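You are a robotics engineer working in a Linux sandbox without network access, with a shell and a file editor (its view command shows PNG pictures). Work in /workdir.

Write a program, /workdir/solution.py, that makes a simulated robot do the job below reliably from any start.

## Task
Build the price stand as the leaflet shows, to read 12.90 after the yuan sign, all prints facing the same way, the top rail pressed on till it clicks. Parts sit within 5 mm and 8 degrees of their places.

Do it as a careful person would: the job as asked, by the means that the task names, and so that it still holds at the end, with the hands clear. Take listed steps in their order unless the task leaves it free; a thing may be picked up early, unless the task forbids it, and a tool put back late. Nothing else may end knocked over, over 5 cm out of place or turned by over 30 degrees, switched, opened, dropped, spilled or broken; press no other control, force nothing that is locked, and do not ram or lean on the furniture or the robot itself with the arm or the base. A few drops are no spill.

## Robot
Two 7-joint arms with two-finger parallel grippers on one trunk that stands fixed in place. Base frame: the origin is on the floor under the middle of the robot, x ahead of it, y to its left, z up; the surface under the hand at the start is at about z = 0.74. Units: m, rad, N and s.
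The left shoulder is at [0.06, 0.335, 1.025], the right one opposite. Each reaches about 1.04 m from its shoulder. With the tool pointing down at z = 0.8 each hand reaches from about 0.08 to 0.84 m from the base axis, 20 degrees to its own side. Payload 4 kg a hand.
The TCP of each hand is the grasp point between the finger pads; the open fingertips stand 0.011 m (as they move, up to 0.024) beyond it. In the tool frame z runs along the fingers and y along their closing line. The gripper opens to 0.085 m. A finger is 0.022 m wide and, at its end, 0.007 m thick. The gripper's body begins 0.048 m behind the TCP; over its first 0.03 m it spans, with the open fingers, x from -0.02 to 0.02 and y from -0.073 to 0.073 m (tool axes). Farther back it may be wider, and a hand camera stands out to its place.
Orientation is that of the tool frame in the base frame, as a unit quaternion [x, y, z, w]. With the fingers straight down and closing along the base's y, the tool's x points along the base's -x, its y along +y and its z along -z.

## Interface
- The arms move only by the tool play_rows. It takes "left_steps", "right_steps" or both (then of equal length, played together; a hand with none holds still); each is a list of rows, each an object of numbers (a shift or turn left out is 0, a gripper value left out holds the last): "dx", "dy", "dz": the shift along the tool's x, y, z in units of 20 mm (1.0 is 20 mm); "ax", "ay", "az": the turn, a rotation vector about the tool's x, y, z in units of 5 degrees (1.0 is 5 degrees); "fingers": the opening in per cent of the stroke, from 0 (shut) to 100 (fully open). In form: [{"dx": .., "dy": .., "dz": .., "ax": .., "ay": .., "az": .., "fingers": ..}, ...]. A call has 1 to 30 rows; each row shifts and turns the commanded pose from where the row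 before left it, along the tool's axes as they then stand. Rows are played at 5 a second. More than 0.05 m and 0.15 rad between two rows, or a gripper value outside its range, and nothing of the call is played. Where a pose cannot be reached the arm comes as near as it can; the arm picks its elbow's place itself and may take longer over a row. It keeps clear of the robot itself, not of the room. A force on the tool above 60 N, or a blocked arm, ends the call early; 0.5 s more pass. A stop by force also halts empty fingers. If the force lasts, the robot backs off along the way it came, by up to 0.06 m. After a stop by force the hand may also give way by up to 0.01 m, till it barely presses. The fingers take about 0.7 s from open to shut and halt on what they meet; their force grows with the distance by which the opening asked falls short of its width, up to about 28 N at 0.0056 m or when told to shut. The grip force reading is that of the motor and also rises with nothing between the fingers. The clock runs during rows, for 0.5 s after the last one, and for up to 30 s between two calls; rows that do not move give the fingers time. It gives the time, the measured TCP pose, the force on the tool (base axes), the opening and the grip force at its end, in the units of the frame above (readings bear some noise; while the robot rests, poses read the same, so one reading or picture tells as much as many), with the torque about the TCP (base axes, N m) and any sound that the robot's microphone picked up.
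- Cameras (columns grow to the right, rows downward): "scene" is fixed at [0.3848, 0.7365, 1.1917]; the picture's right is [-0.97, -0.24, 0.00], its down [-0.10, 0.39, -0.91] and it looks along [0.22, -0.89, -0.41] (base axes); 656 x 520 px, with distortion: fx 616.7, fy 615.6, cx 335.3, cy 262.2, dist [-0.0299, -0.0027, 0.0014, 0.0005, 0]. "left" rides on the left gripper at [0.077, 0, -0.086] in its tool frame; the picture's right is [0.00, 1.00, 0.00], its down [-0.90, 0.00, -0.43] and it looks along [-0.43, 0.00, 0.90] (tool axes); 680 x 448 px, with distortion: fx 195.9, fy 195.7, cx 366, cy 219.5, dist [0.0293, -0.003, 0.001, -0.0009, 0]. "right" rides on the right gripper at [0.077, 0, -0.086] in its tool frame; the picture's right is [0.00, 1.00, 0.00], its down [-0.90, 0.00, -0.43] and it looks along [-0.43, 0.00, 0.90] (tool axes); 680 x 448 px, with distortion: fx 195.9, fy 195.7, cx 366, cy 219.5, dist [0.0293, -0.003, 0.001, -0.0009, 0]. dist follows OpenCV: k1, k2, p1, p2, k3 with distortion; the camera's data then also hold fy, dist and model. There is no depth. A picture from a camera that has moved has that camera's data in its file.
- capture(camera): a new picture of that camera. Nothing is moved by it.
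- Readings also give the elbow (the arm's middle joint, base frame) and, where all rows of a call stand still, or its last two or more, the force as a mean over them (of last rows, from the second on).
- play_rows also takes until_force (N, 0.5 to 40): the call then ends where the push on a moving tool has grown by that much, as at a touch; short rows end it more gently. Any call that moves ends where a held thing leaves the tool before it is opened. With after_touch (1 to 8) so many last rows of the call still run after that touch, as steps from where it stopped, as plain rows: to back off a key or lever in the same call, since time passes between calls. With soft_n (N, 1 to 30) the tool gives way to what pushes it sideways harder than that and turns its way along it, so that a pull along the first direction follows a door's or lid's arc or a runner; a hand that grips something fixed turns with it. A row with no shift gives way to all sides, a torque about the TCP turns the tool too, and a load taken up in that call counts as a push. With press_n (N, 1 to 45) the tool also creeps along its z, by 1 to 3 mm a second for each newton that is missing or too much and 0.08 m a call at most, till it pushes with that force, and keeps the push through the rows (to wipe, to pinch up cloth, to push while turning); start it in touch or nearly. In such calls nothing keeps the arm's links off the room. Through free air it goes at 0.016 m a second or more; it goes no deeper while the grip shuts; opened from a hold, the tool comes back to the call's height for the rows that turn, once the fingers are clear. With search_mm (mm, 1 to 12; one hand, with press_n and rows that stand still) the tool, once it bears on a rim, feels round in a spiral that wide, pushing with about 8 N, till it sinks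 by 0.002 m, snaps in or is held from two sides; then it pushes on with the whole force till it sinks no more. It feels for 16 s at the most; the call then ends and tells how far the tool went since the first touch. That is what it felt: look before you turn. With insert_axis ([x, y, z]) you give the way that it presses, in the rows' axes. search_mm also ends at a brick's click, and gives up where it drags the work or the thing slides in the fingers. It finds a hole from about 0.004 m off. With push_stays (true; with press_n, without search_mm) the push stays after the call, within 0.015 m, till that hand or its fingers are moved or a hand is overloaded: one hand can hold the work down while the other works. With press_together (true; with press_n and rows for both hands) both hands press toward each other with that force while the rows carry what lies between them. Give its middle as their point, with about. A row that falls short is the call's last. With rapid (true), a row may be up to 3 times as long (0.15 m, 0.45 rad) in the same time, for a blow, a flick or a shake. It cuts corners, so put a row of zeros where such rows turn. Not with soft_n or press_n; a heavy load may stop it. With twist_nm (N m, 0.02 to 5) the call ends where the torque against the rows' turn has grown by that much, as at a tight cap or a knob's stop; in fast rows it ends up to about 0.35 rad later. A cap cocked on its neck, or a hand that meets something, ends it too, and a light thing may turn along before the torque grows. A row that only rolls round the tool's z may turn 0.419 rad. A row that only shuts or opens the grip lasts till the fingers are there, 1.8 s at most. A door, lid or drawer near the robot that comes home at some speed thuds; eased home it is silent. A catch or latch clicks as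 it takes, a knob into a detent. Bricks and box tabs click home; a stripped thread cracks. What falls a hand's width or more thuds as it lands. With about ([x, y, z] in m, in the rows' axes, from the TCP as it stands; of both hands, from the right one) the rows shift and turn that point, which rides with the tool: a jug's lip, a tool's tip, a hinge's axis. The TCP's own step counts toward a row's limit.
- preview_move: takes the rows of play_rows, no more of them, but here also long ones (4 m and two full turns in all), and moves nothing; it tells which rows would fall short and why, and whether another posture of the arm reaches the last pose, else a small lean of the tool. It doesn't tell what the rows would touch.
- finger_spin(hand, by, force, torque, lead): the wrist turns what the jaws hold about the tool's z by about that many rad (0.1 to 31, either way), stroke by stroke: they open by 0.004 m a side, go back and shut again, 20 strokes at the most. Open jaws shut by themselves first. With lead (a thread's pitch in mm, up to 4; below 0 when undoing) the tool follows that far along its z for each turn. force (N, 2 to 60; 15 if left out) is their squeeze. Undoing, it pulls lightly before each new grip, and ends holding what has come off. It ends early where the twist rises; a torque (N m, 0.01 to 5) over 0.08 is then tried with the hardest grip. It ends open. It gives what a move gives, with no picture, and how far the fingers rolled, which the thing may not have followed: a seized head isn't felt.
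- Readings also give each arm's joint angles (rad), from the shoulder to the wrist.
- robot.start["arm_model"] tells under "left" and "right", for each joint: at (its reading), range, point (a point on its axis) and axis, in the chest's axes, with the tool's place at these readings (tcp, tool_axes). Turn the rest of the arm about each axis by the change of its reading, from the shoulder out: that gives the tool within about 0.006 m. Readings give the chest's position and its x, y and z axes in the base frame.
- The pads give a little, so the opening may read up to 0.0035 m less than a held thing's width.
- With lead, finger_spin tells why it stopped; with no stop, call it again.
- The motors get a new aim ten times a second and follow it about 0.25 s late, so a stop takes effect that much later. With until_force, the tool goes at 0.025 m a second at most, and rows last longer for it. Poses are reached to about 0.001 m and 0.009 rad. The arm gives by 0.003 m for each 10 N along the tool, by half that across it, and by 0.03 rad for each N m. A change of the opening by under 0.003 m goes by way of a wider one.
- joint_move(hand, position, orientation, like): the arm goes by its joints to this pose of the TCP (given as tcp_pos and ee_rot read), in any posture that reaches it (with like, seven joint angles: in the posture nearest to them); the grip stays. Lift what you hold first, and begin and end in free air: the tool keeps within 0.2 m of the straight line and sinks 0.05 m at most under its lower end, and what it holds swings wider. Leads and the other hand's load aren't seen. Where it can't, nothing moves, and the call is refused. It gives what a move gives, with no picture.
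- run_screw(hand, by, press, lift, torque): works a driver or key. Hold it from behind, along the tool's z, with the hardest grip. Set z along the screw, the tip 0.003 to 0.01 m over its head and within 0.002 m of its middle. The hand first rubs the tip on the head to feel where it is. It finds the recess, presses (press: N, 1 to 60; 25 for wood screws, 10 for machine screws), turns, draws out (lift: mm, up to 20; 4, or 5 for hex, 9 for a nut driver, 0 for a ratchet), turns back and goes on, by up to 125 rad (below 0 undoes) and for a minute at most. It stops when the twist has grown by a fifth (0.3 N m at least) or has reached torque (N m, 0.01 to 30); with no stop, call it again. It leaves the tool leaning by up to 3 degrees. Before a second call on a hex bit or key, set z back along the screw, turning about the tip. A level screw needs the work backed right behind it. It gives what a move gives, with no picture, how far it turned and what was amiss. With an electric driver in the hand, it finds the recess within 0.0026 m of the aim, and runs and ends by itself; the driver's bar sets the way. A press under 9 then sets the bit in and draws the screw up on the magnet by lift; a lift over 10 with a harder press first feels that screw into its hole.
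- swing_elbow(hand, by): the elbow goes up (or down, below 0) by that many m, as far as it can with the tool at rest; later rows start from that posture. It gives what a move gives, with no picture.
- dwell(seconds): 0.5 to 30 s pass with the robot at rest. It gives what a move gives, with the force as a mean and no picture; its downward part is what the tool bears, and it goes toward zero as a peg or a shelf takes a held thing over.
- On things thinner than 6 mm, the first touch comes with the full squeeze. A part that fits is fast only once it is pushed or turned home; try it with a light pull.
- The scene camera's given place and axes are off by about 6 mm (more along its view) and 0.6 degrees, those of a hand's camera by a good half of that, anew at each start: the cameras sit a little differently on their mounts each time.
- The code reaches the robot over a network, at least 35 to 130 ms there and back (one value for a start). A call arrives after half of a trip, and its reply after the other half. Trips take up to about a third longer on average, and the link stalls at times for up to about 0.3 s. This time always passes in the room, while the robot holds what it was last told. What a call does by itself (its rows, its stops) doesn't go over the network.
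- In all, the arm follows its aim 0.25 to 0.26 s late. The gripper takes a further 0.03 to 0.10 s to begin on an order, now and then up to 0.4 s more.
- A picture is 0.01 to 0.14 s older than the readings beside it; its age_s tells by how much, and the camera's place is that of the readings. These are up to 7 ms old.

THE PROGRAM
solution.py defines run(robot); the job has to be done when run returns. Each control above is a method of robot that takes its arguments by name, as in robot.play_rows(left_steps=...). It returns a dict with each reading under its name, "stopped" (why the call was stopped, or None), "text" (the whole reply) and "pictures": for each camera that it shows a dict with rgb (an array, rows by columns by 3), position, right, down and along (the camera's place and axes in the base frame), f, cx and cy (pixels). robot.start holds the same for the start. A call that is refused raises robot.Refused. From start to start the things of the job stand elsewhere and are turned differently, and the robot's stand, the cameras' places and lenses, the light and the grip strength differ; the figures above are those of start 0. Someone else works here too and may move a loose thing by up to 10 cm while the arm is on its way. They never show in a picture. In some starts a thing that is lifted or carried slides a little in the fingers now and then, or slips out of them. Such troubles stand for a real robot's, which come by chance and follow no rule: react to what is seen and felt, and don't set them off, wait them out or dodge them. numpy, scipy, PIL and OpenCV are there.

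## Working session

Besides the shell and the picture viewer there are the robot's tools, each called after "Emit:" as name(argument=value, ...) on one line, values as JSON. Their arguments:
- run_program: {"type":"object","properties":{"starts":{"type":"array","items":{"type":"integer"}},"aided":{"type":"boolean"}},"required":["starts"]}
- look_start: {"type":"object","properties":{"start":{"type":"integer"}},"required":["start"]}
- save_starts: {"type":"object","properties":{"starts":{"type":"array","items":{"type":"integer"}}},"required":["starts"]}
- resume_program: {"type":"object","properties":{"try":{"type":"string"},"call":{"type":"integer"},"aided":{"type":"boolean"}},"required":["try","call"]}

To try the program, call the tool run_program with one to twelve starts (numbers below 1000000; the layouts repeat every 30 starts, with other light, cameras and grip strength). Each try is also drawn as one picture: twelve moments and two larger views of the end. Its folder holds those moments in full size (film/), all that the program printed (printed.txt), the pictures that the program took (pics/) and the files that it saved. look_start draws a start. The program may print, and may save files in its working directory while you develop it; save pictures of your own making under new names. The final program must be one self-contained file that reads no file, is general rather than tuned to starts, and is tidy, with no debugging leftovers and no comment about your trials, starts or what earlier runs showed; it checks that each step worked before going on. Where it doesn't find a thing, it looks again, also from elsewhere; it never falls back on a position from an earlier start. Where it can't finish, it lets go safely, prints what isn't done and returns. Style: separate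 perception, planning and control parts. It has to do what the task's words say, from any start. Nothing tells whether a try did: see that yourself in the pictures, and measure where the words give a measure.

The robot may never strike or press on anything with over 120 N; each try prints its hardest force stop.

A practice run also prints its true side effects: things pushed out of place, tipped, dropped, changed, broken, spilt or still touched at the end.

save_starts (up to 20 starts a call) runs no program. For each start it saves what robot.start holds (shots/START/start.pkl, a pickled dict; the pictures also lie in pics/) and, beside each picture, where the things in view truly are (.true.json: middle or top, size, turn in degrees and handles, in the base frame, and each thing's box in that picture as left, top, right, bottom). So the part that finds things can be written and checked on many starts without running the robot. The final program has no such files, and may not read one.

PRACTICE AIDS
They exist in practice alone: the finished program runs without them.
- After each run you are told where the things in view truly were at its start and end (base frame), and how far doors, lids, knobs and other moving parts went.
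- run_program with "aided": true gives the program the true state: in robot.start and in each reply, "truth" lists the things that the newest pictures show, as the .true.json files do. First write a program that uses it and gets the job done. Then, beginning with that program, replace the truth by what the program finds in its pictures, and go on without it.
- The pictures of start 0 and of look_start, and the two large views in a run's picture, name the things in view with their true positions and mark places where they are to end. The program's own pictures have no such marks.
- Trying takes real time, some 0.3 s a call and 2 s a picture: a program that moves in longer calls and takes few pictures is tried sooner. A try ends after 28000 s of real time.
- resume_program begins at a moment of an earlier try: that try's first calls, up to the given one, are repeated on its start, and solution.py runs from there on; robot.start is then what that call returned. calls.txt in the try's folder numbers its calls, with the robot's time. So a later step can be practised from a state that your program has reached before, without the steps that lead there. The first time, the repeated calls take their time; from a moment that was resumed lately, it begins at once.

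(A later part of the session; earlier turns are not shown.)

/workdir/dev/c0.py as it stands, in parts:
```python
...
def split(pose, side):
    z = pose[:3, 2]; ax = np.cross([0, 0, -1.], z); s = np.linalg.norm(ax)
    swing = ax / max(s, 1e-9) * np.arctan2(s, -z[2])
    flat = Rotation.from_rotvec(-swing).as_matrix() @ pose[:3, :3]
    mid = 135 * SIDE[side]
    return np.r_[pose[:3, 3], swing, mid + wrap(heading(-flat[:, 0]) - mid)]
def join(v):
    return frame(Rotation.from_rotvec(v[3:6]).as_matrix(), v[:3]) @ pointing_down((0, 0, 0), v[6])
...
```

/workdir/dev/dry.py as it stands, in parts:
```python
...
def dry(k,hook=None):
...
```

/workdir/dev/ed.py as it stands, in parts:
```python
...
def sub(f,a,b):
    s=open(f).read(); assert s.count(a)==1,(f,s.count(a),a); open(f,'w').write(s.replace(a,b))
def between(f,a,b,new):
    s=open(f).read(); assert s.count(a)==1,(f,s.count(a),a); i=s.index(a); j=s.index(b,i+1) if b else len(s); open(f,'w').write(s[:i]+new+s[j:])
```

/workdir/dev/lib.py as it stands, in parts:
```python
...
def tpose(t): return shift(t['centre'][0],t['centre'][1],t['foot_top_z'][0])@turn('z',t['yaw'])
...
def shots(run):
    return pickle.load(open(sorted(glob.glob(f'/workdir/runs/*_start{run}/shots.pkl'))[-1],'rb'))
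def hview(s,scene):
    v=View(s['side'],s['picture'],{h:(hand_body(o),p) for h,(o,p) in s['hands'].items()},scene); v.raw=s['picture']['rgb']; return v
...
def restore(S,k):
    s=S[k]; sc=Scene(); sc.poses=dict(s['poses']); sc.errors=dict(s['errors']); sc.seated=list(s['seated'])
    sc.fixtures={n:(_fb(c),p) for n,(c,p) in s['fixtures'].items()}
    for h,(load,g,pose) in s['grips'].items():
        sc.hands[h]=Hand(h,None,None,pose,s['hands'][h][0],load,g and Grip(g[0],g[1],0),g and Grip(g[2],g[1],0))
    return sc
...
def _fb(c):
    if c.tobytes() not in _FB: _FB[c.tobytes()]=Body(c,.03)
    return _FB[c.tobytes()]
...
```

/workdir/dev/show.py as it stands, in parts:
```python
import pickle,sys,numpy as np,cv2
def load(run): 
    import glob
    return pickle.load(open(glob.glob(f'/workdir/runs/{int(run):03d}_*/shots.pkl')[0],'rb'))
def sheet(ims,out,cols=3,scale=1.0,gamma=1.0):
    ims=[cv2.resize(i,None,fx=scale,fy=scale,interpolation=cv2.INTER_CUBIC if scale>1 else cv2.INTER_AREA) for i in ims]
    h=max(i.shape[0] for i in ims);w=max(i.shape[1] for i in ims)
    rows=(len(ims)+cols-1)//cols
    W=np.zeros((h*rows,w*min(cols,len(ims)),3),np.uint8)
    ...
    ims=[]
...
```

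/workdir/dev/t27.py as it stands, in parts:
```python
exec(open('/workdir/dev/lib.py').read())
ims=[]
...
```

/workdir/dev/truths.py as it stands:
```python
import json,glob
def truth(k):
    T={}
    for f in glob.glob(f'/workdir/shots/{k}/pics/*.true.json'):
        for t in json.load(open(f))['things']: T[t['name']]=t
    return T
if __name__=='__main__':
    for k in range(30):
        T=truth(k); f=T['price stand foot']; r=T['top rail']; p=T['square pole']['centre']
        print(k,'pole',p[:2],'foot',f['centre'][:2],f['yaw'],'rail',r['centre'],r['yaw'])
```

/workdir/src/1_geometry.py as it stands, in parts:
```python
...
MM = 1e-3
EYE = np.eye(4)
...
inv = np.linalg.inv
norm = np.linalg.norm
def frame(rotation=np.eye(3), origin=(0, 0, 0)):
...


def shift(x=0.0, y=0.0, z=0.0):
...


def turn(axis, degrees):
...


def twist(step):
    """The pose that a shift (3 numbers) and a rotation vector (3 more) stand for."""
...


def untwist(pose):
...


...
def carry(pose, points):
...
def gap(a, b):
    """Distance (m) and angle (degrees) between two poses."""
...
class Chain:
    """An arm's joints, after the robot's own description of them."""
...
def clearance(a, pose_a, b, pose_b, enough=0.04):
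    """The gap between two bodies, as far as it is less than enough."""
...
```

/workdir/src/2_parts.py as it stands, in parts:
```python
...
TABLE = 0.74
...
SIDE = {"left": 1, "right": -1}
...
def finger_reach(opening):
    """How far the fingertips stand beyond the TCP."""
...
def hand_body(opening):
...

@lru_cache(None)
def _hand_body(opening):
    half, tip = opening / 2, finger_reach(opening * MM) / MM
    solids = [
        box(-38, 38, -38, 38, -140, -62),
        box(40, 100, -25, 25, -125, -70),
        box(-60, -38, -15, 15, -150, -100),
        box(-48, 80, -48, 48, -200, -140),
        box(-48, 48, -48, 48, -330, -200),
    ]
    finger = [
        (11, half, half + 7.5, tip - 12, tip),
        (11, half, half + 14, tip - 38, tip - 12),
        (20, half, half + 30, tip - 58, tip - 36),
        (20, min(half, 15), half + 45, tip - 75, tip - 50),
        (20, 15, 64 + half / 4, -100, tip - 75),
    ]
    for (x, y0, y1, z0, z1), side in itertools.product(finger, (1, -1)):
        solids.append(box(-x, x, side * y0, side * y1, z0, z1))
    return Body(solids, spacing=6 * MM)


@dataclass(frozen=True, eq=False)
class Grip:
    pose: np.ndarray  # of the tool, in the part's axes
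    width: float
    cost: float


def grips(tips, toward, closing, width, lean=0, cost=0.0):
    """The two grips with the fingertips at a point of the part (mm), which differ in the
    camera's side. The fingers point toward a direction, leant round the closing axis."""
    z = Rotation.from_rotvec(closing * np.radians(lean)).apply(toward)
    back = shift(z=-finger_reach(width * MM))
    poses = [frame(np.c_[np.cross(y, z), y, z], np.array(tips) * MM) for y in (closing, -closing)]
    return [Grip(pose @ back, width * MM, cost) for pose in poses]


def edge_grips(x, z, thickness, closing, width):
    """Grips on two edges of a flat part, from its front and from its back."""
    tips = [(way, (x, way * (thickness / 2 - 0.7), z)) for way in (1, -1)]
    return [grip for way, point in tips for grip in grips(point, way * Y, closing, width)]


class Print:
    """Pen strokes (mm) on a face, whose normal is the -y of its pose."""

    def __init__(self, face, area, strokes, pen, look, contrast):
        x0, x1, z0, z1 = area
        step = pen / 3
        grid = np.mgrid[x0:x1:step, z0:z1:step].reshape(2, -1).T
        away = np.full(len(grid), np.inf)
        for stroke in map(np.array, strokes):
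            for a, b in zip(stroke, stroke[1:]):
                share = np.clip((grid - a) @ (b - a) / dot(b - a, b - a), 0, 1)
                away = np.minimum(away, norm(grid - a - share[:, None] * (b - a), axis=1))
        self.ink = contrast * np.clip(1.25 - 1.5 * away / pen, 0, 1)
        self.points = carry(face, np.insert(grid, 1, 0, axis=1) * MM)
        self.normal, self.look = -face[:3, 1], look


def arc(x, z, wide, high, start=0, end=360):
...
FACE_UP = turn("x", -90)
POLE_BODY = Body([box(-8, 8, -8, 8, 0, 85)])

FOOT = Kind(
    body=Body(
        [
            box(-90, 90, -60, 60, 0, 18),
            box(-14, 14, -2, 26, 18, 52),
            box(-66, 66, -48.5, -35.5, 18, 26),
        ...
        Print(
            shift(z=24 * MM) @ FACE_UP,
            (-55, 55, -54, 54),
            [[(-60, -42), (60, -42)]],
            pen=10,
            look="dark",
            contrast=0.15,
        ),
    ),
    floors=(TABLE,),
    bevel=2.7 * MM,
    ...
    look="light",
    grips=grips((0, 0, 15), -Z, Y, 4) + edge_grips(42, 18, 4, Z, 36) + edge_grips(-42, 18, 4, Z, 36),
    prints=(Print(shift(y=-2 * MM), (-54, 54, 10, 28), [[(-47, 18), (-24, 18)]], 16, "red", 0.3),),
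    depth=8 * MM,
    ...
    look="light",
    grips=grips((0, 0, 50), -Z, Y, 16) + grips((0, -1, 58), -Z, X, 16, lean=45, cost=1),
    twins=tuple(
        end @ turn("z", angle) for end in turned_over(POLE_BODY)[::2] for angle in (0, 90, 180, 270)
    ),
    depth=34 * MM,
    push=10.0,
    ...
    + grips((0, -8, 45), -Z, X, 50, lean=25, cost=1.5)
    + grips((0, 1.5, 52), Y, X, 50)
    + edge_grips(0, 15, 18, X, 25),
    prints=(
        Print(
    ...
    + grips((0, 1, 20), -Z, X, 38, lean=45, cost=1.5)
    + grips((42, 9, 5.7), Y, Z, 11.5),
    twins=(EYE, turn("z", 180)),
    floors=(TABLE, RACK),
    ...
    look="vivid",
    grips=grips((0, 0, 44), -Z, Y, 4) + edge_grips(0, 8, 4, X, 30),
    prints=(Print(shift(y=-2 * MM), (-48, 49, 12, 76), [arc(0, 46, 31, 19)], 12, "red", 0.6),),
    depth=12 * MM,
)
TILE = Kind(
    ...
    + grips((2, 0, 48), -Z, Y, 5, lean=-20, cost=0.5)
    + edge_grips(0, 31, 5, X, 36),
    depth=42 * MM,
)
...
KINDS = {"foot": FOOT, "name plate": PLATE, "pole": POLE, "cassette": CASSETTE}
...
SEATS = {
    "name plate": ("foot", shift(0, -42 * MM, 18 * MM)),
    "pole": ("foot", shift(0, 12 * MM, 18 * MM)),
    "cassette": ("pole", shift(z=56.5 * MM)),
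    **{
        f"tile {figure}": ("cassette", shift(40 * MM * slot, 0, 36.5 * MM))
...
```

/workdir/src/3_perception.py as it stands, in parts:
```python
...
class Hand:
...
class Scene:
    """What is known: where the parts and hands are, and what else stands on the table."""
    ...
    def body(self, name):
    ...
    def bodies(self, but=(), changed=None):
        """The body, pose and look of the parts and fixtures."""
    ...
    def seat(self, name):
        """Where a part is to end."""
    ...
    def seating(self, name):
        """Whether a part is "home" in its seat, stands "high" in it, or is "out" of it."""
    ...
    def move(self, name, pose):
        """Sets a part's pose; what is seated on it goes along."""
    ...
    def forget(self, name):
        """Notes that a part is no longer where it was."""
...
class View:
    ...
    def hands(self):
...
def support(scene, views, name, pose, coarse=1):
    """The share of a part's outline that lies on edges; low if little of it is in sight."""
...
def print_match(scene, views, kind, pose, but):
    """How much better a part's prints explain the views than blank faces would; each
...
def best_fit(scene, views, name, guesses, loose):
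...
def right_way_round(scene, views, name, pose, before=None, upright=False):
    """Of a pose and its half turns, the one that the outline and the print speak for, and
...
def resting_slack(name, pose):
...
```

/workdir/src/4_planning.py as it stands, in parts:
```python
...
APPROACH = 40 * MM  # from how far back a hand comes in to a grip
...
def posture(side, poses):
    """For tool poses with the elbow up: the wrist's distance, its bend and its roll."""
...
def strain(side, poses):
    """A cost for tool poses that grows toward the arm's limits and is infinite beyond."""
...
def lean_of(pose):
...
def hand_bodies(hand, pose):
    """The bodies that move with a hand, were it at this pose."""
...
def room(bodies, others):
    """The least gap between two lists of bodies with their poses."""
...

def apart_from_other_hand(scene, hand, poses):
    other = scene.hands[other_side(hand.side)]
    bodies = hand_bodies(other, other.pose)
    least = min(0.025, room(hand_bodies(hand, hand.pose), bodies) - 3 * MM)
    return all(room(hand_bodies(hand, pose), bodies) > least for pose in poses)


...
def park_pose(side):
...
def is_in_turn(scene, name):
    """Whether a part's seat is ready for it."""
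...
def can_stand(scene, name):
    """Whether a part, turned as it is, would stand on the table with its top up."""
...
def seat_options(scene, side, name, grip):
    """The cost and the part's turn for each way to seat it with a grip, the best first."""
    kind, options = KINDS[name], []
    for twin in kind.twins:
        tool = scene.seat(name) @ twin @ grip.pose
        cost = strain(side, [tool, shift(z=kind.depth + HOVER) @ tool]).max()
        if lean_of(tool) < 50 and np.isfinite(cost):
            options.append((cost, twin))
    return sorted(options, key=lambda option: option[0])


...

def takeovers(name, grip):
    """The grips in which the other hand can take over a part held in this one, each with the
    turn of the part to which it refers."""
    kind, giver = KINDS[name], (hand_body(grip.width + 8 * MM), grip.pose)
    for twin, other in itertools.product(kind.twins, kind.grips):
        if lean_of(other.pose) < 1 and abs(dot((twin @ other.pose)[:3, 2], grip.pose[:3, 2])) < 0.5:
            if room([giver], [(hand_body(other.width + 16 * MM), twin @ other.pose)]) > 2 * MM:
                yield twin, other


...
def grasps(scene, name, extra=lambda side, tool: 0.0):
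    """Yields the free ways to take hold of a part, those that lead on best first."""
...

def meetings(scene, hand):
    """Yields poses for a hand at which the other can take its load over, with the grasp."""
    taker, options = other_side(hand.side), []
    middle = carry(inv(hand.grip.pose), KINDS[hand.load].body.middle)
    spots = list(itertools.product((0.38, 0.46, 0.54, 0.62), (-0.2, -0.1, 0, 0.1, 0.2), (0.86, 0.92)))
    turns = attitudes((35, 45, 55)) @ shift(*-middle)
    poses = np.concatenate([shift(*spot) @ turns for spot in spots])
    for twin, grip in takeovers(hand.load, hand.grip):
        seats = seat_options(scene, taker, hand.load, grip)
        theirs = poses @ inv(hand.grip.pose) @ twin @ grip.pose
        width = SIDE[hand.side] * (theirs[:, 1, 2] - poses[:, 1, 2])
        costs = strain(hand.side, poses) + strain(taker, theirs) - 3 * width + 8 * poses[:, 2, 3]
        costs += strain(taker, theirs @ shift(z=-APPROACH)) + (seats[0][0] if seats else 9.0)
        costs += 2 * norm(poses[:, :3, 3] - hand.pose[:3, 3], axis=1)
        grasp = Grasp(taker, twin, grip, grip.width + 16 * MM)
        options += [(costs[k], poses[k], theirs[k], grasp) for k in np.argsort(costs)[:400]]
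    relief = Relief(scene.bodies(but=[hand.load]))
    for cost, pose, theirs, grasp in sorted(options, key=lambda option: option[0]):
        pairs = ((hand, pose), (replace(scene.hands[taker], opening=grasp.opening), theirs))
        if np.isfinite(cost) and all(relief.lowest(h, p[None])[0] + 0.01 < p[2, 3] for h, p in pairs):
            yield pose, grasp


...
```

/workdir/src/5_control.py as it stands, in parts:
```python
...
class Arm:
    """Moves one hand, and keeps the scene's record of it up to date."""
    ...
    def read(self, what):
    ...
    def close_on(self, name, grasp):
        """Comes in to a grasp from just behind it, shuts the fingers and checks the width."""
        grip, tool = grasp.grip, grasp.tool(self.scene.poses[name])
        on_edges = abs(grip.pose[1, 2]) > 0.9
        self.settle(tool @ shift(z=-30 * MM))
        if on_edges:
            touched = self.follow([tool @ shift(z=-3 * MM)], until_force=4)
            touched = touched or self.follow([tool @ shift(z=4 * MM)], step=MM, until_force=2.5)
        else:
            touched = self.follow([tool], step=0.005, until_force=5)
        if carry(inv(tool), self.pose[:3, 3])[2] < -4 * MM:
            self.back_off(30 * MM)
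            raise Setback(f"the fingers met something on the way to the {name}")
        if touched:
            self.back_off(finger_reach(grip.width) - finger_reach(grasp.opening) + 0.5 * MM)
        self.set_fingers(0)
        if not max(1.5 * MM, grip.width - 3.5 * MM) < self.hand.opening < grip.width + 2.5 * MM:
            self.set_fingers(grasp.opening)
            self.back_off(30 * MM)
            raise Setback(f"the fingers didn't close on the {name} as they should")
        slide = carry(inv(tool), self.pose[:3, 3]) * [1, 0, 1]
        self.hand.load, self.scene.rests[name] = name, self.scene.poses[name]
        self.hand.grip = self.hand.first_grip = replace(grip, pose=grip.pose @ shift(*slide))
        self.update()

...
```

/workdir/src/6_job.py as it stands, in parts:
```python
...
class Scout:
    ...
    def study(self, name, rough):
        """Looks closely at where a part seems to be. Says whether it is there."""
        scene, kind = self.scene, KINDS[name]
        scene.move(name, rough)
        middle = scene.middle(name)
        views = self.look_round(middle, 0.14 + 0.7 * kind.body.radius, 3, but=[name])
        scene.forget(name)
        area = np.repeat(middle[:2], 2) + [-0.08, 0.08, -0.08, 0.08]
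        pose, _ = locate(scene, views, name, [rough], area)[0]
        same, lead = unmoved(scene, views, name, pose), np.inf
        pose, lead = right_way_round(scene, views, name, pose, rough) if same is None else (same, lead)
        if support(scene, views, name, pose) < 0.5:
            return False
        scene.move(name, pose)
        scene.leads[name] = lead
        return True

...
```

View /workdir/v/a.png

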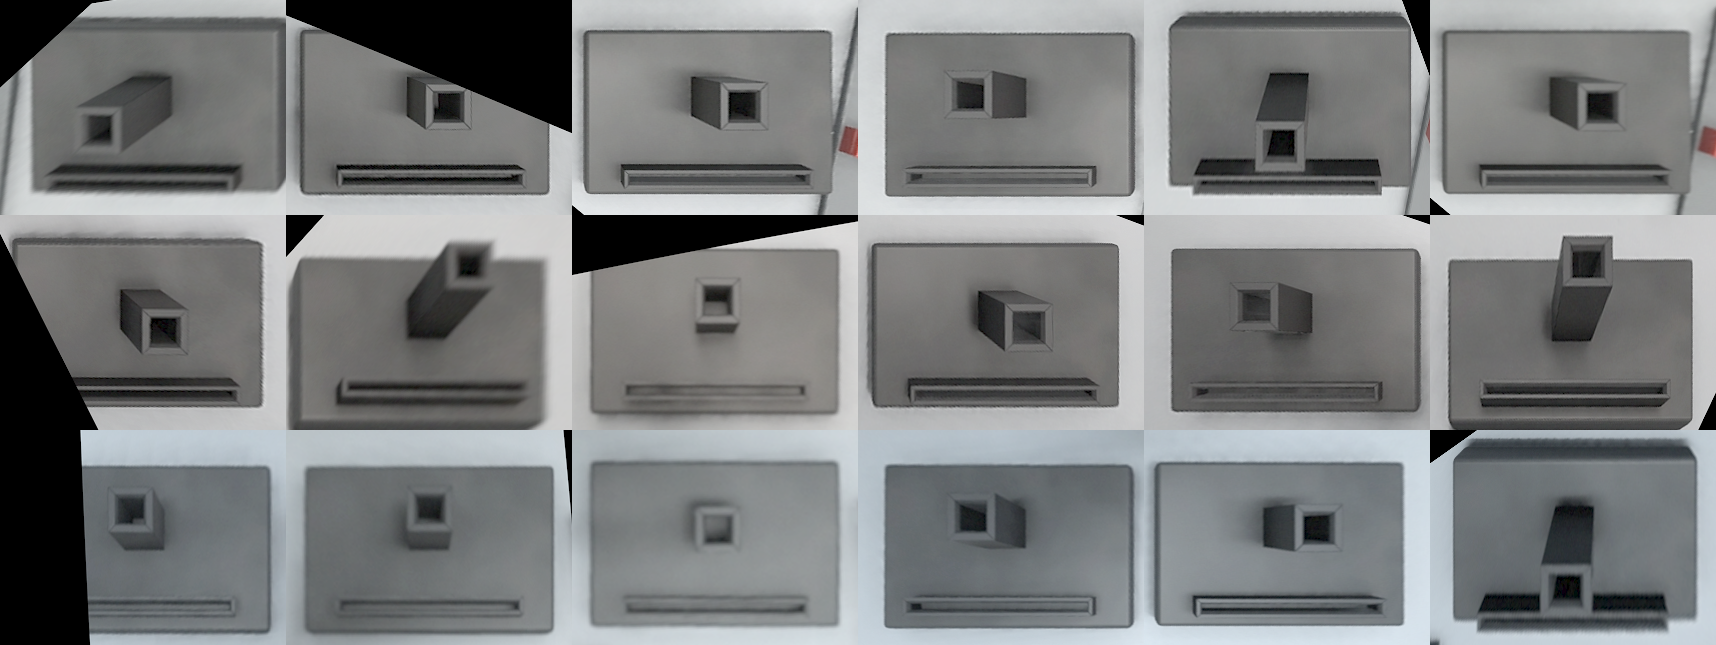

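```bash
cd /workdir; ls runs | tail -12; cat > dev/t28.py <<'E'
exec(open('/workdir/dev/lib.py').read())
sock=lambda pen,c: Print(shift(z=52*MM)@FACE_UP,(-12,12.1,0,24.1),[[(-5,7),(5,7),(5,17),(-5,17),(-5,7)],[(-5,12),(5,12)]],pen,'dark',c)
slot2=Print(shift(z=24*MM)@FACE_UP,(-55,55,-58,-20),[[(-60,-42),(60,-42)]],10,'dark',.1)
K={'old':FOOT.prints,'sock':(sock(5,.2),),'slot2':(slot2,)}
R={k:[] for k in K}
for st in (335,331,302,300,303,338,344,307):
  S=shots(st)
  for k,s in enumerate(S[:26]):
    if 'foot' not in s['truth']: continue
    sc=restore(S,max(k,10)); v=hview(s,sc); n='foot'
    p,sup=best_fit(sc,[v],n,[tpose(s['truth'][n])],resting_slack(n,EYE))
    if sup<.4: continue
    for kk,pr in K.items():
        kind=replace(FOOT,prints=pr); R[kk].append(print_match(sc,[v],kind,p,n)-print_match(sc,[v],kind,p@turn('z',180),n))
for k in K: print(k,len(R[k]),np.percentile(R[k],[0,5,15,30,50,75,95]).round(2))
print(np.percentile(np.array(R['old'])+R['sock'],[0,5,15,30,50,75,95]).round(2),np.percentile(np.array(R['slot2'])+R['sock'],[0,5,15,30,50,75,95]).round(2))
E
OMP_NUM_THREADS=1 python3 dev/t28.py
```

```text
019_start241
019_start245
020_start300
020_start302
020_start303
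020_start307
020_start309
020_start312
021_start331
021_start335
021_start338
021_start344
old 188 [-0.05  0.    0.    0.06  0.16  0.33  0.54]
sock 188 [-0.11  0.    0.    0.86  1.31  1.76  2.01]
slot2 188 [-0.11  0.    0.09  0.26  0.48  0.87  1.46]
[0.   0.   0.11 1.1  1.54 2.02 2.41] [-0.1   0.    0.21  1.31  1.87  2.53  3.15]
```

```bash
cd /workdir; cat dev/ed.py; cat > /tmp/e.py <<'E'
exec(open('/workdir/dev/ed.py').read())
sub(P,'''        Print(
            shift(z=24 * MM) @ FACE_UP,
            (-55, 55, -54, 54),
            [[(-60, -42), (60, -42)]],
            pen=10,
            look="dark",
            contrast=0.15,
        ),
''','''        Print(shift(z=24 * MM) @ FACE_UP, (-55, 55, -58, -20), FOOT_SLOT, 10, "dark", 0.1),
        Print(shift(z=52 * MM) @ FACE_UP, (-12, 12.1, 0, 24.1), FOOT_SOCKET, 5, "dark", 0.2),
''')
sub(P,'''POLE_BODY = Body''','''FOOT_SLOT = [[(-60, -42), (60, -42)]]
FOOT_SOCKET = [[(-5, 12), (-5, 7), (5, 7), (5, 17), (-5, 17), (-5, 12), (5, 12)]]
POLE_BODY = Body''')
sub(J,'''        scene, kind = self.scene, KINDS[name]
        scene.move(name, rough)
''','''        scene, kind = self.scene, KINDS[name]
        before = (scene.lost | scene.poses)[name]
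        scene.move(name, rough)
''')
sub(J,'''right_way_round(scene, views, name, pose, rough) if same''','''right_way_round(scene, views, name, pose, before) if same''')
sub(J,'''        if support(scene, views, name, pose) < 0.5:
            return False
''','''        if support(scene, views, name, pose) < 0.5:
            scene.move(name, before)
            scene.forget(name)
            return False
''')
E
python3 /tmp/e.py; grep -n "drawn" src/6_job.py; sed -n 296,330p src/3_perception.py
```

```text
G,P,V,L,C,J=['/workdir/src/%s.py'%n for n in '1_geometry 2_parts 3_perception 4_planning 5_control 6_job'.split()]
def sub(f,a,b):
    s=open(f).read(); assert s.count(a)==1,(f,s.count(a),a); open(f,'w').write(s.replace(a,b))
def between(f,a,b,new):
    s=open(f).read(); assert s.count(a)==1,(f,s.count(a),a); i=s.index(a); j=s.index(b,i+1) if b else len(s); open(f,'w').write(s[:i]+new+s[j:])
295:            drawn, scene.poses["foot"] = stood("foot", scene.poses["foot"]), foot
296:            if not self.scout.study("foot", drawn):
297:                raise Setback("the foot isn't where it was drawn to")
        trials = states[:, None] + moves
        trials[..., 2] = np.maximum(trials[..., 2], TABLE)
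        scores = rate(trials.reshape(-1, 6)).reshape(len(states), brood)
        states = trials[np.arange(len(states)), scores.argmax(1)]
    return states, scores.max(1)


def apart(points, distance, count):
    """The numbers of the first points that keep a distance from each other."""
    free, kept = np.ones(len(points), bool), []
    while free.any() and len(kept) < count:
        kept.append(free.argmax())
        free &= norm(points - points[kept[-1]], axis=1) > distance
    return kept


def outline(view, kind, pose, others):
    """Visible edge points of a part, their directions, their outward normals, and whether
    the part is sure to have more of its look there than what lies beside it."""
    body, eye, axes = kind.body, view.pose[:3, 3], pose[:3, :3].T
    points, along = carry(pose, body.points), body.along @ axes
    one, two = body.one @ axes, body.two @ axes
    shown = [dot(face, points - eye) < 0 for face in (one, two)]
    top = [seen & (face[:, 2] > 0.7) for seen, face in zip(shown, (one, two))]
    bright = (top[0] != top[1]) & (kind.look == "light")
    outward = np.where(np.where(bright, top[0], shown[0])[:, None], two, one)
    out = unit(np.cross(along, points - eye))
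    out *= np.sign(dot(out, outward))[:, None]
    points = points + kind.bevel * (out - one - two) * (shown[0] != shown[1])[:, None]
    keep = np.flatnonzero(((shown[0] != shown[1]) | bright) & view.project(points)[2])
    if len(keep):
        sight = points[keep] - eye
        step = out[keep] * norm(sight, axis=1, keepdims=True) / view.focal[0]
        planes, beside = body.planes_at(pose), sight + kind.bevel * out[keep]
        hits = [first_hit(planes, eye, beside + k * step) for k in (0.5, 2.5)]
```

```bash
cd /workdir; cat > dev/land.py <<'E'
# own offline model: where do parts land that slip out in transit?
import sys; _a=sys.argv; sys.argv=['x']; __name__='land'
exec(open('/workdir/dev/dry.py').read())
import mujoco, copy
def xml(bodies,name):
    A=[];G=[]
    def geoms(body,tag):
        out=[]
        for c in body.corners:
            A.append('<mesh name="m%d" vertex="%s"/>'%(len(A),' '.join('%.5f'%v for v in c.ravel()))); out.append('<geom type="mesh" mesh="m%d"/>'%(len(A)-1))
        return ''.join(out)
    for b,p,_ in bodies:
        q=Rotation.from_matrix(p[:3,:3]).as_quat()[[3,0,1,2]]
        G.append('<body pos="%f %f %f" quat="%f %f %f %f">%s</body>'%(*p[:3,3],*q,geoms(b,'')))
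    G.append('<body><freejoint/>%s</body>'%geoms(KINDS[name].body,''))
    return '<mujoco><option timestep="0.001" cone="elliptic"/><default><geom friction="0.5 0.005 0.0001" solref="0.005 1"/></default><asset>%s</asset><worldbody><geom type="plane" size="2 2 .1" pos="0 0 .74"/>%s</worldbody></mujoco>'%(''.join(A),''.join(G))
def fall(m,pose,vel,rng):
    d=mujoco.MjData(m); d.qpos[:3]=pose[:3,3]; d.qpos[3:]=Rotation.from_matrix(pose[:3,:3]).as_quat()[[3,0,1,2]]; d.qvel[:3]=vel; d.qvel[3:]=rng.normal(size=3)*1.5
    mujoco.mj_step(m,d,1500)
    return frame(Rotation.from_quat(d.qpos[[4,5,6,3]]).as_matrix(),d.qpos[:3])
OUT=[]
for k in map(int,_a[1:]):
    rng=np.random.default_rng(k); rec={}
    fo=Arm.follow
    def f2(self,poses,step=.04,*a,**kw):
        n=self.hand.load
        if n in SEATS and n not in self.scene.seated and not kw.get('until_force') and step>.007:
            r=rec.setdefault(n,dict(poses=dict(self.scene.poses),seated=list(self.scene.seated),fixtures=dict(self.scene.fixtures),side=self.side,path=[]))
            P=[self.pose,*poses]
            for a_,b_ in zip(P,P[1:]):
                w=untwist(inv(a_)@b_); c=int(max(norm(w[:3])/step,norm(w[3:])/.145))+1
                r['path']+=[(a_@twist(w*(i+.5)/c)@inv(self.hand.grip.pose),(b_-a_)[:3,3]/c/.2) for i in range(c)]
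        return fo(self,poses,step,*a,**kw)
    Arm.follow=f2; ok,rob,b,t=dry(k); Arm.follow=fo
    for n,r in rec.items():
        sc=Scene(); sc.poses={a:p for a,p in r['poses'].items() if a!=n}; sc.fixtures=r['fixtures']
        m=mujoco.MjModel.from_xml_string(xml(sc.bodies(),n)); path=[p for p in r['path'] if p[0][2,3]>r['poses'][n][2,3]+.025]
        for i in rng.choice(len(path),3):
            pose=fall(m,*path[i],rng)
            OUT.append(dict(layout=k,name=n,pose=pose,start=path[i][0],poses=sc.poses,seated=r['seated'],fixtures={a:(b.corners,p) for a,(b,p) in sc.fixtures.items()}))
pickle.dump(OUT,open('/workdir/dev/land_%s.pkl'%_a[1],'wb')); print(len(OUT))
E
export OMP_NUM_THREADS=1; time (python3 dev/land.py $(seq 0 14) & python3 dev/land.py $(seq 15 29); wait)
```

```text
450
450
real	5m20.891s
user	9m54.193s
sys	0m13.313s
```

```bash
cd /workdir; cat > dev/cov.py <<'E'
exec(open('/workdir/dev/lib.py').read())
from collections import Counter,defaultdict
LAND=sum((pickle.load(open(f'/workdir/dev/land_{k}.pkl','rb')) for k in (0,15)),[])
START=pickle.load(open('/workdir/shots/0/start.pkl','rb'))
def scene_of(L):
    sc=Scene(); sc.poses=dict(L['poses']); sc.poses[L['name']]=L['pose']; sc.seated=list(L['seated']); sc.fixtures={n:(_fb(c),p) for n,(c,p) in L['fixtures'].items()}
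    for h in SIDE: sc.hands[h]=Hand(h,Chain(START['arm_model'][h],shift(z=1.0247)),None,park_pose(h),0.)
    return sc
def attitude(L):
    R=L['pose'][:3,:3]; k=abs(R[2]).argmax(); tilt=np.degrees(np.arccos(min(1,abs(R[2,k])))); z=carry(L['pose'],KINDS[L['name']].body.corners)[...,2].min()-TABLE
    return '-+'[int(R[2,k]>0)]+'xyz'[k]+('' if tilt<3 else '~' if tilt<20 else '!')+('^' if z>.024 else '')
def group(L): return L['name'].split()[0] if L['name'].startswith('tile') else L['name']
if __name__=='__main__':
    T=defaultdict(lambda:[0,0]); t=time.time()
    for L in LAND:
        sc=scene_of(L); g=next(grasps(sc,L['name']),None)
        T[group(L),attitude(L)][0]+=g is not None; T[group(L),attitude(L)][1]+=1
    for n in dict.fromkeys(group(L) for L in LAND):
        I=sorted([(a,v) for (m,a),v in T.items() if m==n],key=lambda x:-x[1][1])
        print(n,'%d/%d'%(sum(v[0] for a,v in I),sum(v[1] for a,v in I)),' '.join('%s %d/%d'%(a,*v) for a,v in I))
    print(time.time()-t)
E
OMP_NUM_THREADS=1 python3 dev/cov.py
```

```text
name plate 13/90 +y~ 0/24 +y 0/17 -y 0/16 -y~ 0/9 +y! 0/8 +z^ 7/7 +z~ 3/3 +z 3/3 -y! 0/2 +z! 0/1
pole 72/90 +z^ 28/28 -x 9/13 +y 8/11 +x 7/9 -y 3/8 +z 5/5 -y~ 2/4 -y! 3/3 +y~ 2/3 +x~ 1/2 -x~ 2/2 +x! 1/1 +z! 1/1
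cassette 82/90 -y~ 32/34 +y~ 13/15 -y! 10/11 +z^ 8/8 +y! 5/6 +z 5/5 +z! 3/3 -z! 0/2 +z~ 2/2 +z~^ 1/1 -y 1/1 +z!^ 1/1 +y 1/1
tile 291/450 +y 65/102 -y 50/72 +z^ 53/53 +y~ 32/49 -y~ 23/43 +y! 19/33 -y! 8/25 +z 22/23 +x 0/13 +z~^ 9/9 +z!^ 8/8 +z! 1/5 -x 0/4 -x! 0/3 +x! 0/3 -z! 0/1 +x~ 0/1 +z~ 1/1 -x~ 0/1 +y^ 0/1
top rail 75/90 +z 46/47 +z~ 14/14 +z^ 7/7 +y 2/6 -y 2/5 -y~ 1/2 +z! 2/2 +y~ 0/2 +y! 0/1 -z! 0/1 -z~ 0/1 -y! 1/1 -z 0/1
star 60/90 -y~ 16/23 +y 15/17 +y! 4/15 +y~ 7/10 -y 7/7 -y! 3/6 +z^ 4/4 +z 4/4 -x! 0/2 +z! 0/1 +y!^ 0/1
86.84416031837463
```

```bash
cd /workdir; cp -r src /tmp/src_a; cat > /tmp/e.py <<'E'
exec(open('/workdir/dev/ed.py').read())
between(P,'''@dataclass(frozen=True, eq=False)
class Grip:''','class Print:','''@dataclass(frozen=True, eq=False)
class Grip:
    pose: np.ndarray  # of the tool, in the part's axes
    width: float
    cost: float
    seats: bool = True  # whether the part can be put in its seat with it
    shallow: bool = False  # whether the fingertips have to go down to what the part lies on


def grips(tips, toward, closing, width, lean=0, cost=0.0, **traits):
    """The two grips with the fingertips at a point of the part (mm), which differ in the
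    camera's side. The fingers point toward a direction, leant round the closing axis."""
    z = Rotation.from_rotvec(closing * np.radians(lean)).apply(toward)
    back = shift(z=-finger_reach(width * MM))
    poses = [frame(np.c_[np.cross(y, z), y, z], np.array(tips) * MM) for y in (closing, -closing)]
    return [Grip(pose @ back, width * MM, cost, **traits) for pose in poses]


def pinches(handle, closings, cost=0.0):
    """Makeshift grips on a box (mm) of a part that lies anyhow: from all sides, at several
    places and with several leans."""
    low, high = np.reshape(handle, (3, 2)).T
    middle, size, found = (low + high) / 2, high - low, []
    for closing, toward in itertools.product(closings, (X, Y, Z, -X, -Y, -Z)):
        along = np.cross(closing, toward)
        if not along.any():
            continue
        deep, scope = size @ abs(toward), max(size @ abs(along) / 2 - 9, 0)
        offsets = np.linspace(-scope, scope, 2 * min(round(scope / 14), 3) + 1) if scope > 7 else [0]
        for offset, lean in itertools.product(offsets, (0, 20, -20, 40, -40)):
            depth = min(deep - 0.7, 19) - 11 * np.sin(np.radians(abs(lean)))
            tips = middle + along * offset + toward * (depth - deep / 2)
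            price = cost + 1 + abs(lean) / 25 + abs(offset) / 40
            traits = {"seats": False, "shallow": deep < 8}
            found += grips(tips, toward, closing, size @ closing, lean, price, **traits)
    return found


''')
sub(P,'''    grips=grips((0, 0, 15), -Z, Y, 4) + edge_grips(42, 18, 4, Z, 36) + edge_grips(-42, 18, 4, Z, 36),
''','''    grips=[grip for x in (0, -25, 25) for grip in grips((x, 0, 15), -Z, Y, 4, cost=abs(x) / 25)]
    + pinches((-60, 60, -2, 2, 0, 36), (Y, Z)),
''')
sub(P,'''    grips=grips((0, 0, 50), -Z, Y, 16) + grips((0, -1, 58), -Z, X, 16, lean=45, cost=1),
''','''    grips=grips((0, 0, 50), -Z, Y, 16)
    + grips((0, 0, 66), -Z, Y, 16, cost=1)
    + grips((0, -1, 58), -Z, X, 16, lean=45, cost=1)
    + pinches((-8, 8, -8, 8, 0, 85), (X,)),
''')
sub(P,'''    + grips((0, 1.5, 52), Y, X, 50)
    + edge_grips(0, 15, 18, X, 25),
''','''    + grips((0, 1.5, 52), Y, X, 50, seats=False)
    + pinches((-12.5, 12.5, -12.5, 12.5, 0, 29), (X, Y))
    + pinches((-55, 55, -6.3, 7, 29, 78.5), (Z,), cost=1),
''')
sub(P,'''    + grips((42, 9, 5.7), Y, Z, 11.5),
''','''    + pinches((-70, 70, -10, 10, 0, 11.5), (Y, Z)),
''')
sub(P,'''    grips=grips((0, 0, 44), -Z, Y, 4) + edge_grips(0, 8, 4, X, 30),
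''','''    grips=grips((0, 0, 44), -Z, Y, 4)
    + pinches((-15, 15, -2, 2, 0, 16), (X,))
    + pinches((-38, 38, -2, 2, 0, 70), (Y,), cost=0.5),
''')
sub(P,'''    + edge_grips(0, 31, 5, X, 36),
''','''    + pinches((-18, 18, -2.5, 2.5, 0, 62), (X, Y, Z)),
''')
sub(C,'''        on_edges = abs(grip.pose[1, 2]) > 0.9
''','')
sub(C,'if on_edges:','if grip.shallow:')
sub(L,'''def apart_from_other_hand(''','''def are_apart(bodies, others, least):
    """Whether two lists of bodies with their poses leave at least some gap."""
    enough = max(least, 0) + MM
    return all(clearance(*a[:2], *b[:2], enough) > least for a in bodies for b in others)


def apart_from_other_hand(''')
sub(L,'''    return all(room(hand_bodies(hand, pose), bodies) > least for pose in poses)''','''    return all(are_apart(hand_bodies(hand, pose), bodies, least) for pose in poses)''')
sub(L,'''    for twin in kind.twins:
        tool = scene.seat(name) @ twin @ grip.pose''','''    for twin in kind.twins if grip.seats else ():
        tool = scene.seat(name) @ twin @ grip.pose''')
between(L,'def takeovers(','def meetings(','''@lru_cache(None)
def takeovers(name, grip):
    """The grips in which the other hand can take over a part held in this one and seat it, each
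    with the turn of the part to which it refers."""
    kind, giver, found = KINDS[name], (hand_body(grip.width + 8 * MM), grip.pose), []
    for twin, other in itertools.product(kind.twins, [g for g in kind.grips if g.seats]):
        taker = hand_body(other.width + 16 * MM), twin @ other.pose
        if -0.6 < taker[1][:3, 2] @ grip.pose[:3, 2] < 0.5 and are_apart([giver], [taker], 2 * MM):
            found.append((twin, other))
    return found


@dataclass
class Grasp:
    side: str
    twin: np.ndarray
    grip: Grip
    opening: float
    approach: float = APPROACH

    def tool(self, part):
        return part @ self.twin @ self.grip.pose


def free_approach(body, tool, others):
    """From how far back a hand that comes down from above can go in to a pose; None if it
    can't get there."""
    deepest = tool @ shift(z=-2 * MM)
    if carry(deepest, body.corners)[..., 2].min() < TABLE - 2 * MM:
        return None
    for back in np.arange(2, 130, 13) * MM:
        pose = tool @ shift(z=-back)
        if not are_apart([(body, pose)], others, -0.5 * MM if back < APPROACH else 2 * MM):
            return None
        above = ((body, shift(z=height) @ pose) for height in np.arange(0.015, 0.2, 0.015))
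        if back > APPROACH and are_apart(above, others, 3 * MM):
            return back
    return None


def grasp_cost(scene, side, name, grip, tool):
    """What speaks against a grip: the arm's strain, its reach across, and the way on."""
    cost = strain(side, [tool, shift(z=APPROACH) @ tool]).max() + grip.cost + lean_of(tool) / 60
    cost -= 4 * SIDE[side] * (tool[1, 3] - scene.poses["foot"][1, 3])
    if not is_in_turn(scene, name) or np.isinf(cost):
        return cost
    seats = seat_options(scene, side, name, grip)
    ends = [scene.seat(name) @ twin @ grip.pose for _, twin in seats]
    rolls = [abs(posture(side, end)[2] - posture(side, tool)[2]) for end in ends]
    detour = 4.0 if seats or can_stand(scene, name) or takeovers(name, grip) else 7.0
    return cost + min((c + roll / 200 for (c, _), roll in zip(seats, rolls)), default=detour)


def grasps(scene, name, extra=lambda side, tool: 0.0):
    """Yields the free ways to take hold of a part, those that lead on best first."""
    kind, options = KINDS[name], []
    for side, twin, grip in itertools.product(SIDE, kind.twins, kind.grips):
        tool = scene.poses[name] @ twin @ grip.pose
        if lean_of(tool) < 55 and not scene.hands[side].load:
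            cost = grasp_cost(scene, side, name, grip, tool) + extra(side, tool)
            options += [(cost, side, twin, grip, tool)] if np.isfinite(cost) else []
    others = scene.bodies(but=[name])
    for _, side, twin, grip, tool in sorted(options, key=lambda option: option[0]):
        for opening in grip.width + np.array([20, 12, 7]) * MM:
            approach = free_approach(hand_body(opening), tool, others)
            if approach:
                yield Grasp(side, twin, grip, opening, approach)
                break


''')
E
python3 /tmp/e.py; cat >> dev/cov.py <<'E'
E
python3 - <<'E'
s=open('/workdir/dev/cov.py').read()
s=s[:s.index("if __name__")]+'''def report(T):
    for n in dict.fromkeys(group(L) for L in LAND):
        I=sorted([(a,v) for (m,a),v in T.items() if m==n],key=lambda x:-sum(x[1].values()))
        print(n,dict(sum((v for a,v in I),Counter())),' | '.join('%s %s'%(a,''.join('%s%d'%kv for kv in sorted(v.items()))) for a,v in I))
def one(i):
    L=LAND[i]; n=L['name']; sc=scene_of(L); t=time.time()
    if sc.seating(n)!='out': return 'S',0
    g=next(grasps(sc,n),None)
    return ('N' if g is None else 'S' if seat_options(sc,g.side,n,g.grip) else 'D' if can_stand(sc,n) else 'H' if takeovers(n,g.grip) else 'R'),time.time()-t
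if __name__=='__main__':
    from multiprocessing import Pool
    T=defaultdict(Counter); R=Pool(2).map(one,range(len(LAND)),10)
    for L,(r,t) in zip(LAND,R): T[group(L),attitude(L)][r]+=1
    report(T); print(np.percentile([t for r,t in R],[50,90,100])); pickle.dump(R,open('/tmp/cov.pkl','wb'))
'''
open('/workdir/dev/cov.py','w').write(s)
E
OMP_NUM_THREADS=1 timeout 570 python3 dev/cov.py
```

```text
name plate {'H': 60, 'N': 14, 'R': 3, 'S': 13} +y~ H24 | +y H12N5 | -y H13N2R1 | -y~ H9 | +y! H1N7 | +z^ S7 | +z~ S3 | +z S3 | -y! H1R1 | +z! R1
pole {'S': 72, 'H': 16, 'N': 2} +z^ S28 | -x H4S9 | +y H2N1S8 | +x H2S7 | -y H4N1S3 | +z S5 | -y~ H2S2 | -y! S3 | +y~ H1S2 | +x~ H1S1 | -x~ S2 | +x! S1 | +z! S1
cassette {'H': 65, 'S': 25} -y~ H34 | +y~ H15 | -y! H6S5 | +z^ S8 | +y! H6 | +z S5 | +z! S3 | -z! H2 | +z~ S2 | +z~^ S1 | -y H1 | +z!^ S1 | +y H1
tile {'H': 273, 'N': 13, 'R': 69, 'S': 95} +y H87N5R10 | -y H58N1R13 | +z^ S53 | +y~ H44N1R4 | -y~ H37N1R5 | +y! H18N2R12S1 | -y! H12N1R12 | +z R1S22 | +x H8R5 | +z~^ S9 | +z!^ S8 | +z! H2N1R1S1 | -x H3R1 | -x! H1R2 | +x! H1R2 | -z! R1 | +x~ N1 | +z~ S1 | -x~ H1 | +y^ H1
top rail {'S': 68, 'D': 5, 'R': 1, 'N': 5, 'H': 11} +z D5S42 | +z~ R1S13 | +z^ S7 | +y H1N3S2 | -y H4S1 | -y~ H2 | +z! S2 | +y~ H2 | +y! N1 | -z! H1 | -z~ H1 | -y! S1 | -z N1
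star {'H': 67, 'R': 10, 'N': 5, 'S': 8} -y~ H19R4 | +y H17 | +y! H11N1R3 | +y~ H8N2 | -y H7 | -y! H4N1R1 | +z^ S4 | +z S4 | -x! H1N1 | +z! R1 | +y!^ R1
[0.2213 0.518  3.0259]
```

```bash
cd /workdir; cat > dev/covdraw.py <<'E'
import sys; __name__='x'
exec(open('/workdir/dev/cov.py').read())
def top(sc,n,half=.16,px=230,extra=()):
    im=np.full((px,px,3),255,np.uint8); c=sc.middle(n); S=[]
    for b,p,look in sc.bodies()+[(b,p,'hand') for b,p in extra]:
        for k in carry(p,b.corners): S.append((k[:,2].max(),k,'me' if p is sc.poses[n] else look))
    for z,k,look in sorted(S,key=lambda s:s[0]+(s[2]=='me')):
        q=cv2.convexHull((np.c_[-(k[:,1]-c[1]),-(k[:,0]-c[0])]/half*px/2+px/2).round().astype(np.int32))
        col={'me':(0,120,255),None:(200,200,200) if z<.75 else (150,150,150),'dark':(90,90,90) if z<.76 else (40,40,40),'red':(220,50,50),'yellow':(230,200,0),'vivid':(255,140,0),'light':(200,230,200),'hand':(0,255,0)}[look]
        cv2.fillConvexPoly(im,q,col)
    return im
if len(sys.argv)>1:
  R=pickle.load(open('/tmp/cov.pkl','rb')); ims=[]
  for i,(L,(r,t)) in enumerate(zip(LAND,R)):
    if r==sys.argv[1]:
        sc=scene_of(L); im=top(sc,L['name'],px=200); cv2.putText(im,'%d %s %s x%.2f'%(i,L['name'][-5:],attitude(L),L['pose'][0,3]),(2,14),0,.45,(0,0,0)); ims.append(cv2.copyMakeBorder(im,1,1,1,1,0))
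  sheet(ims[:40],'/workdir/v/a.png',8,1)
E
python3 dev/covdraw.py N && echo ok
```

```text
ok
```

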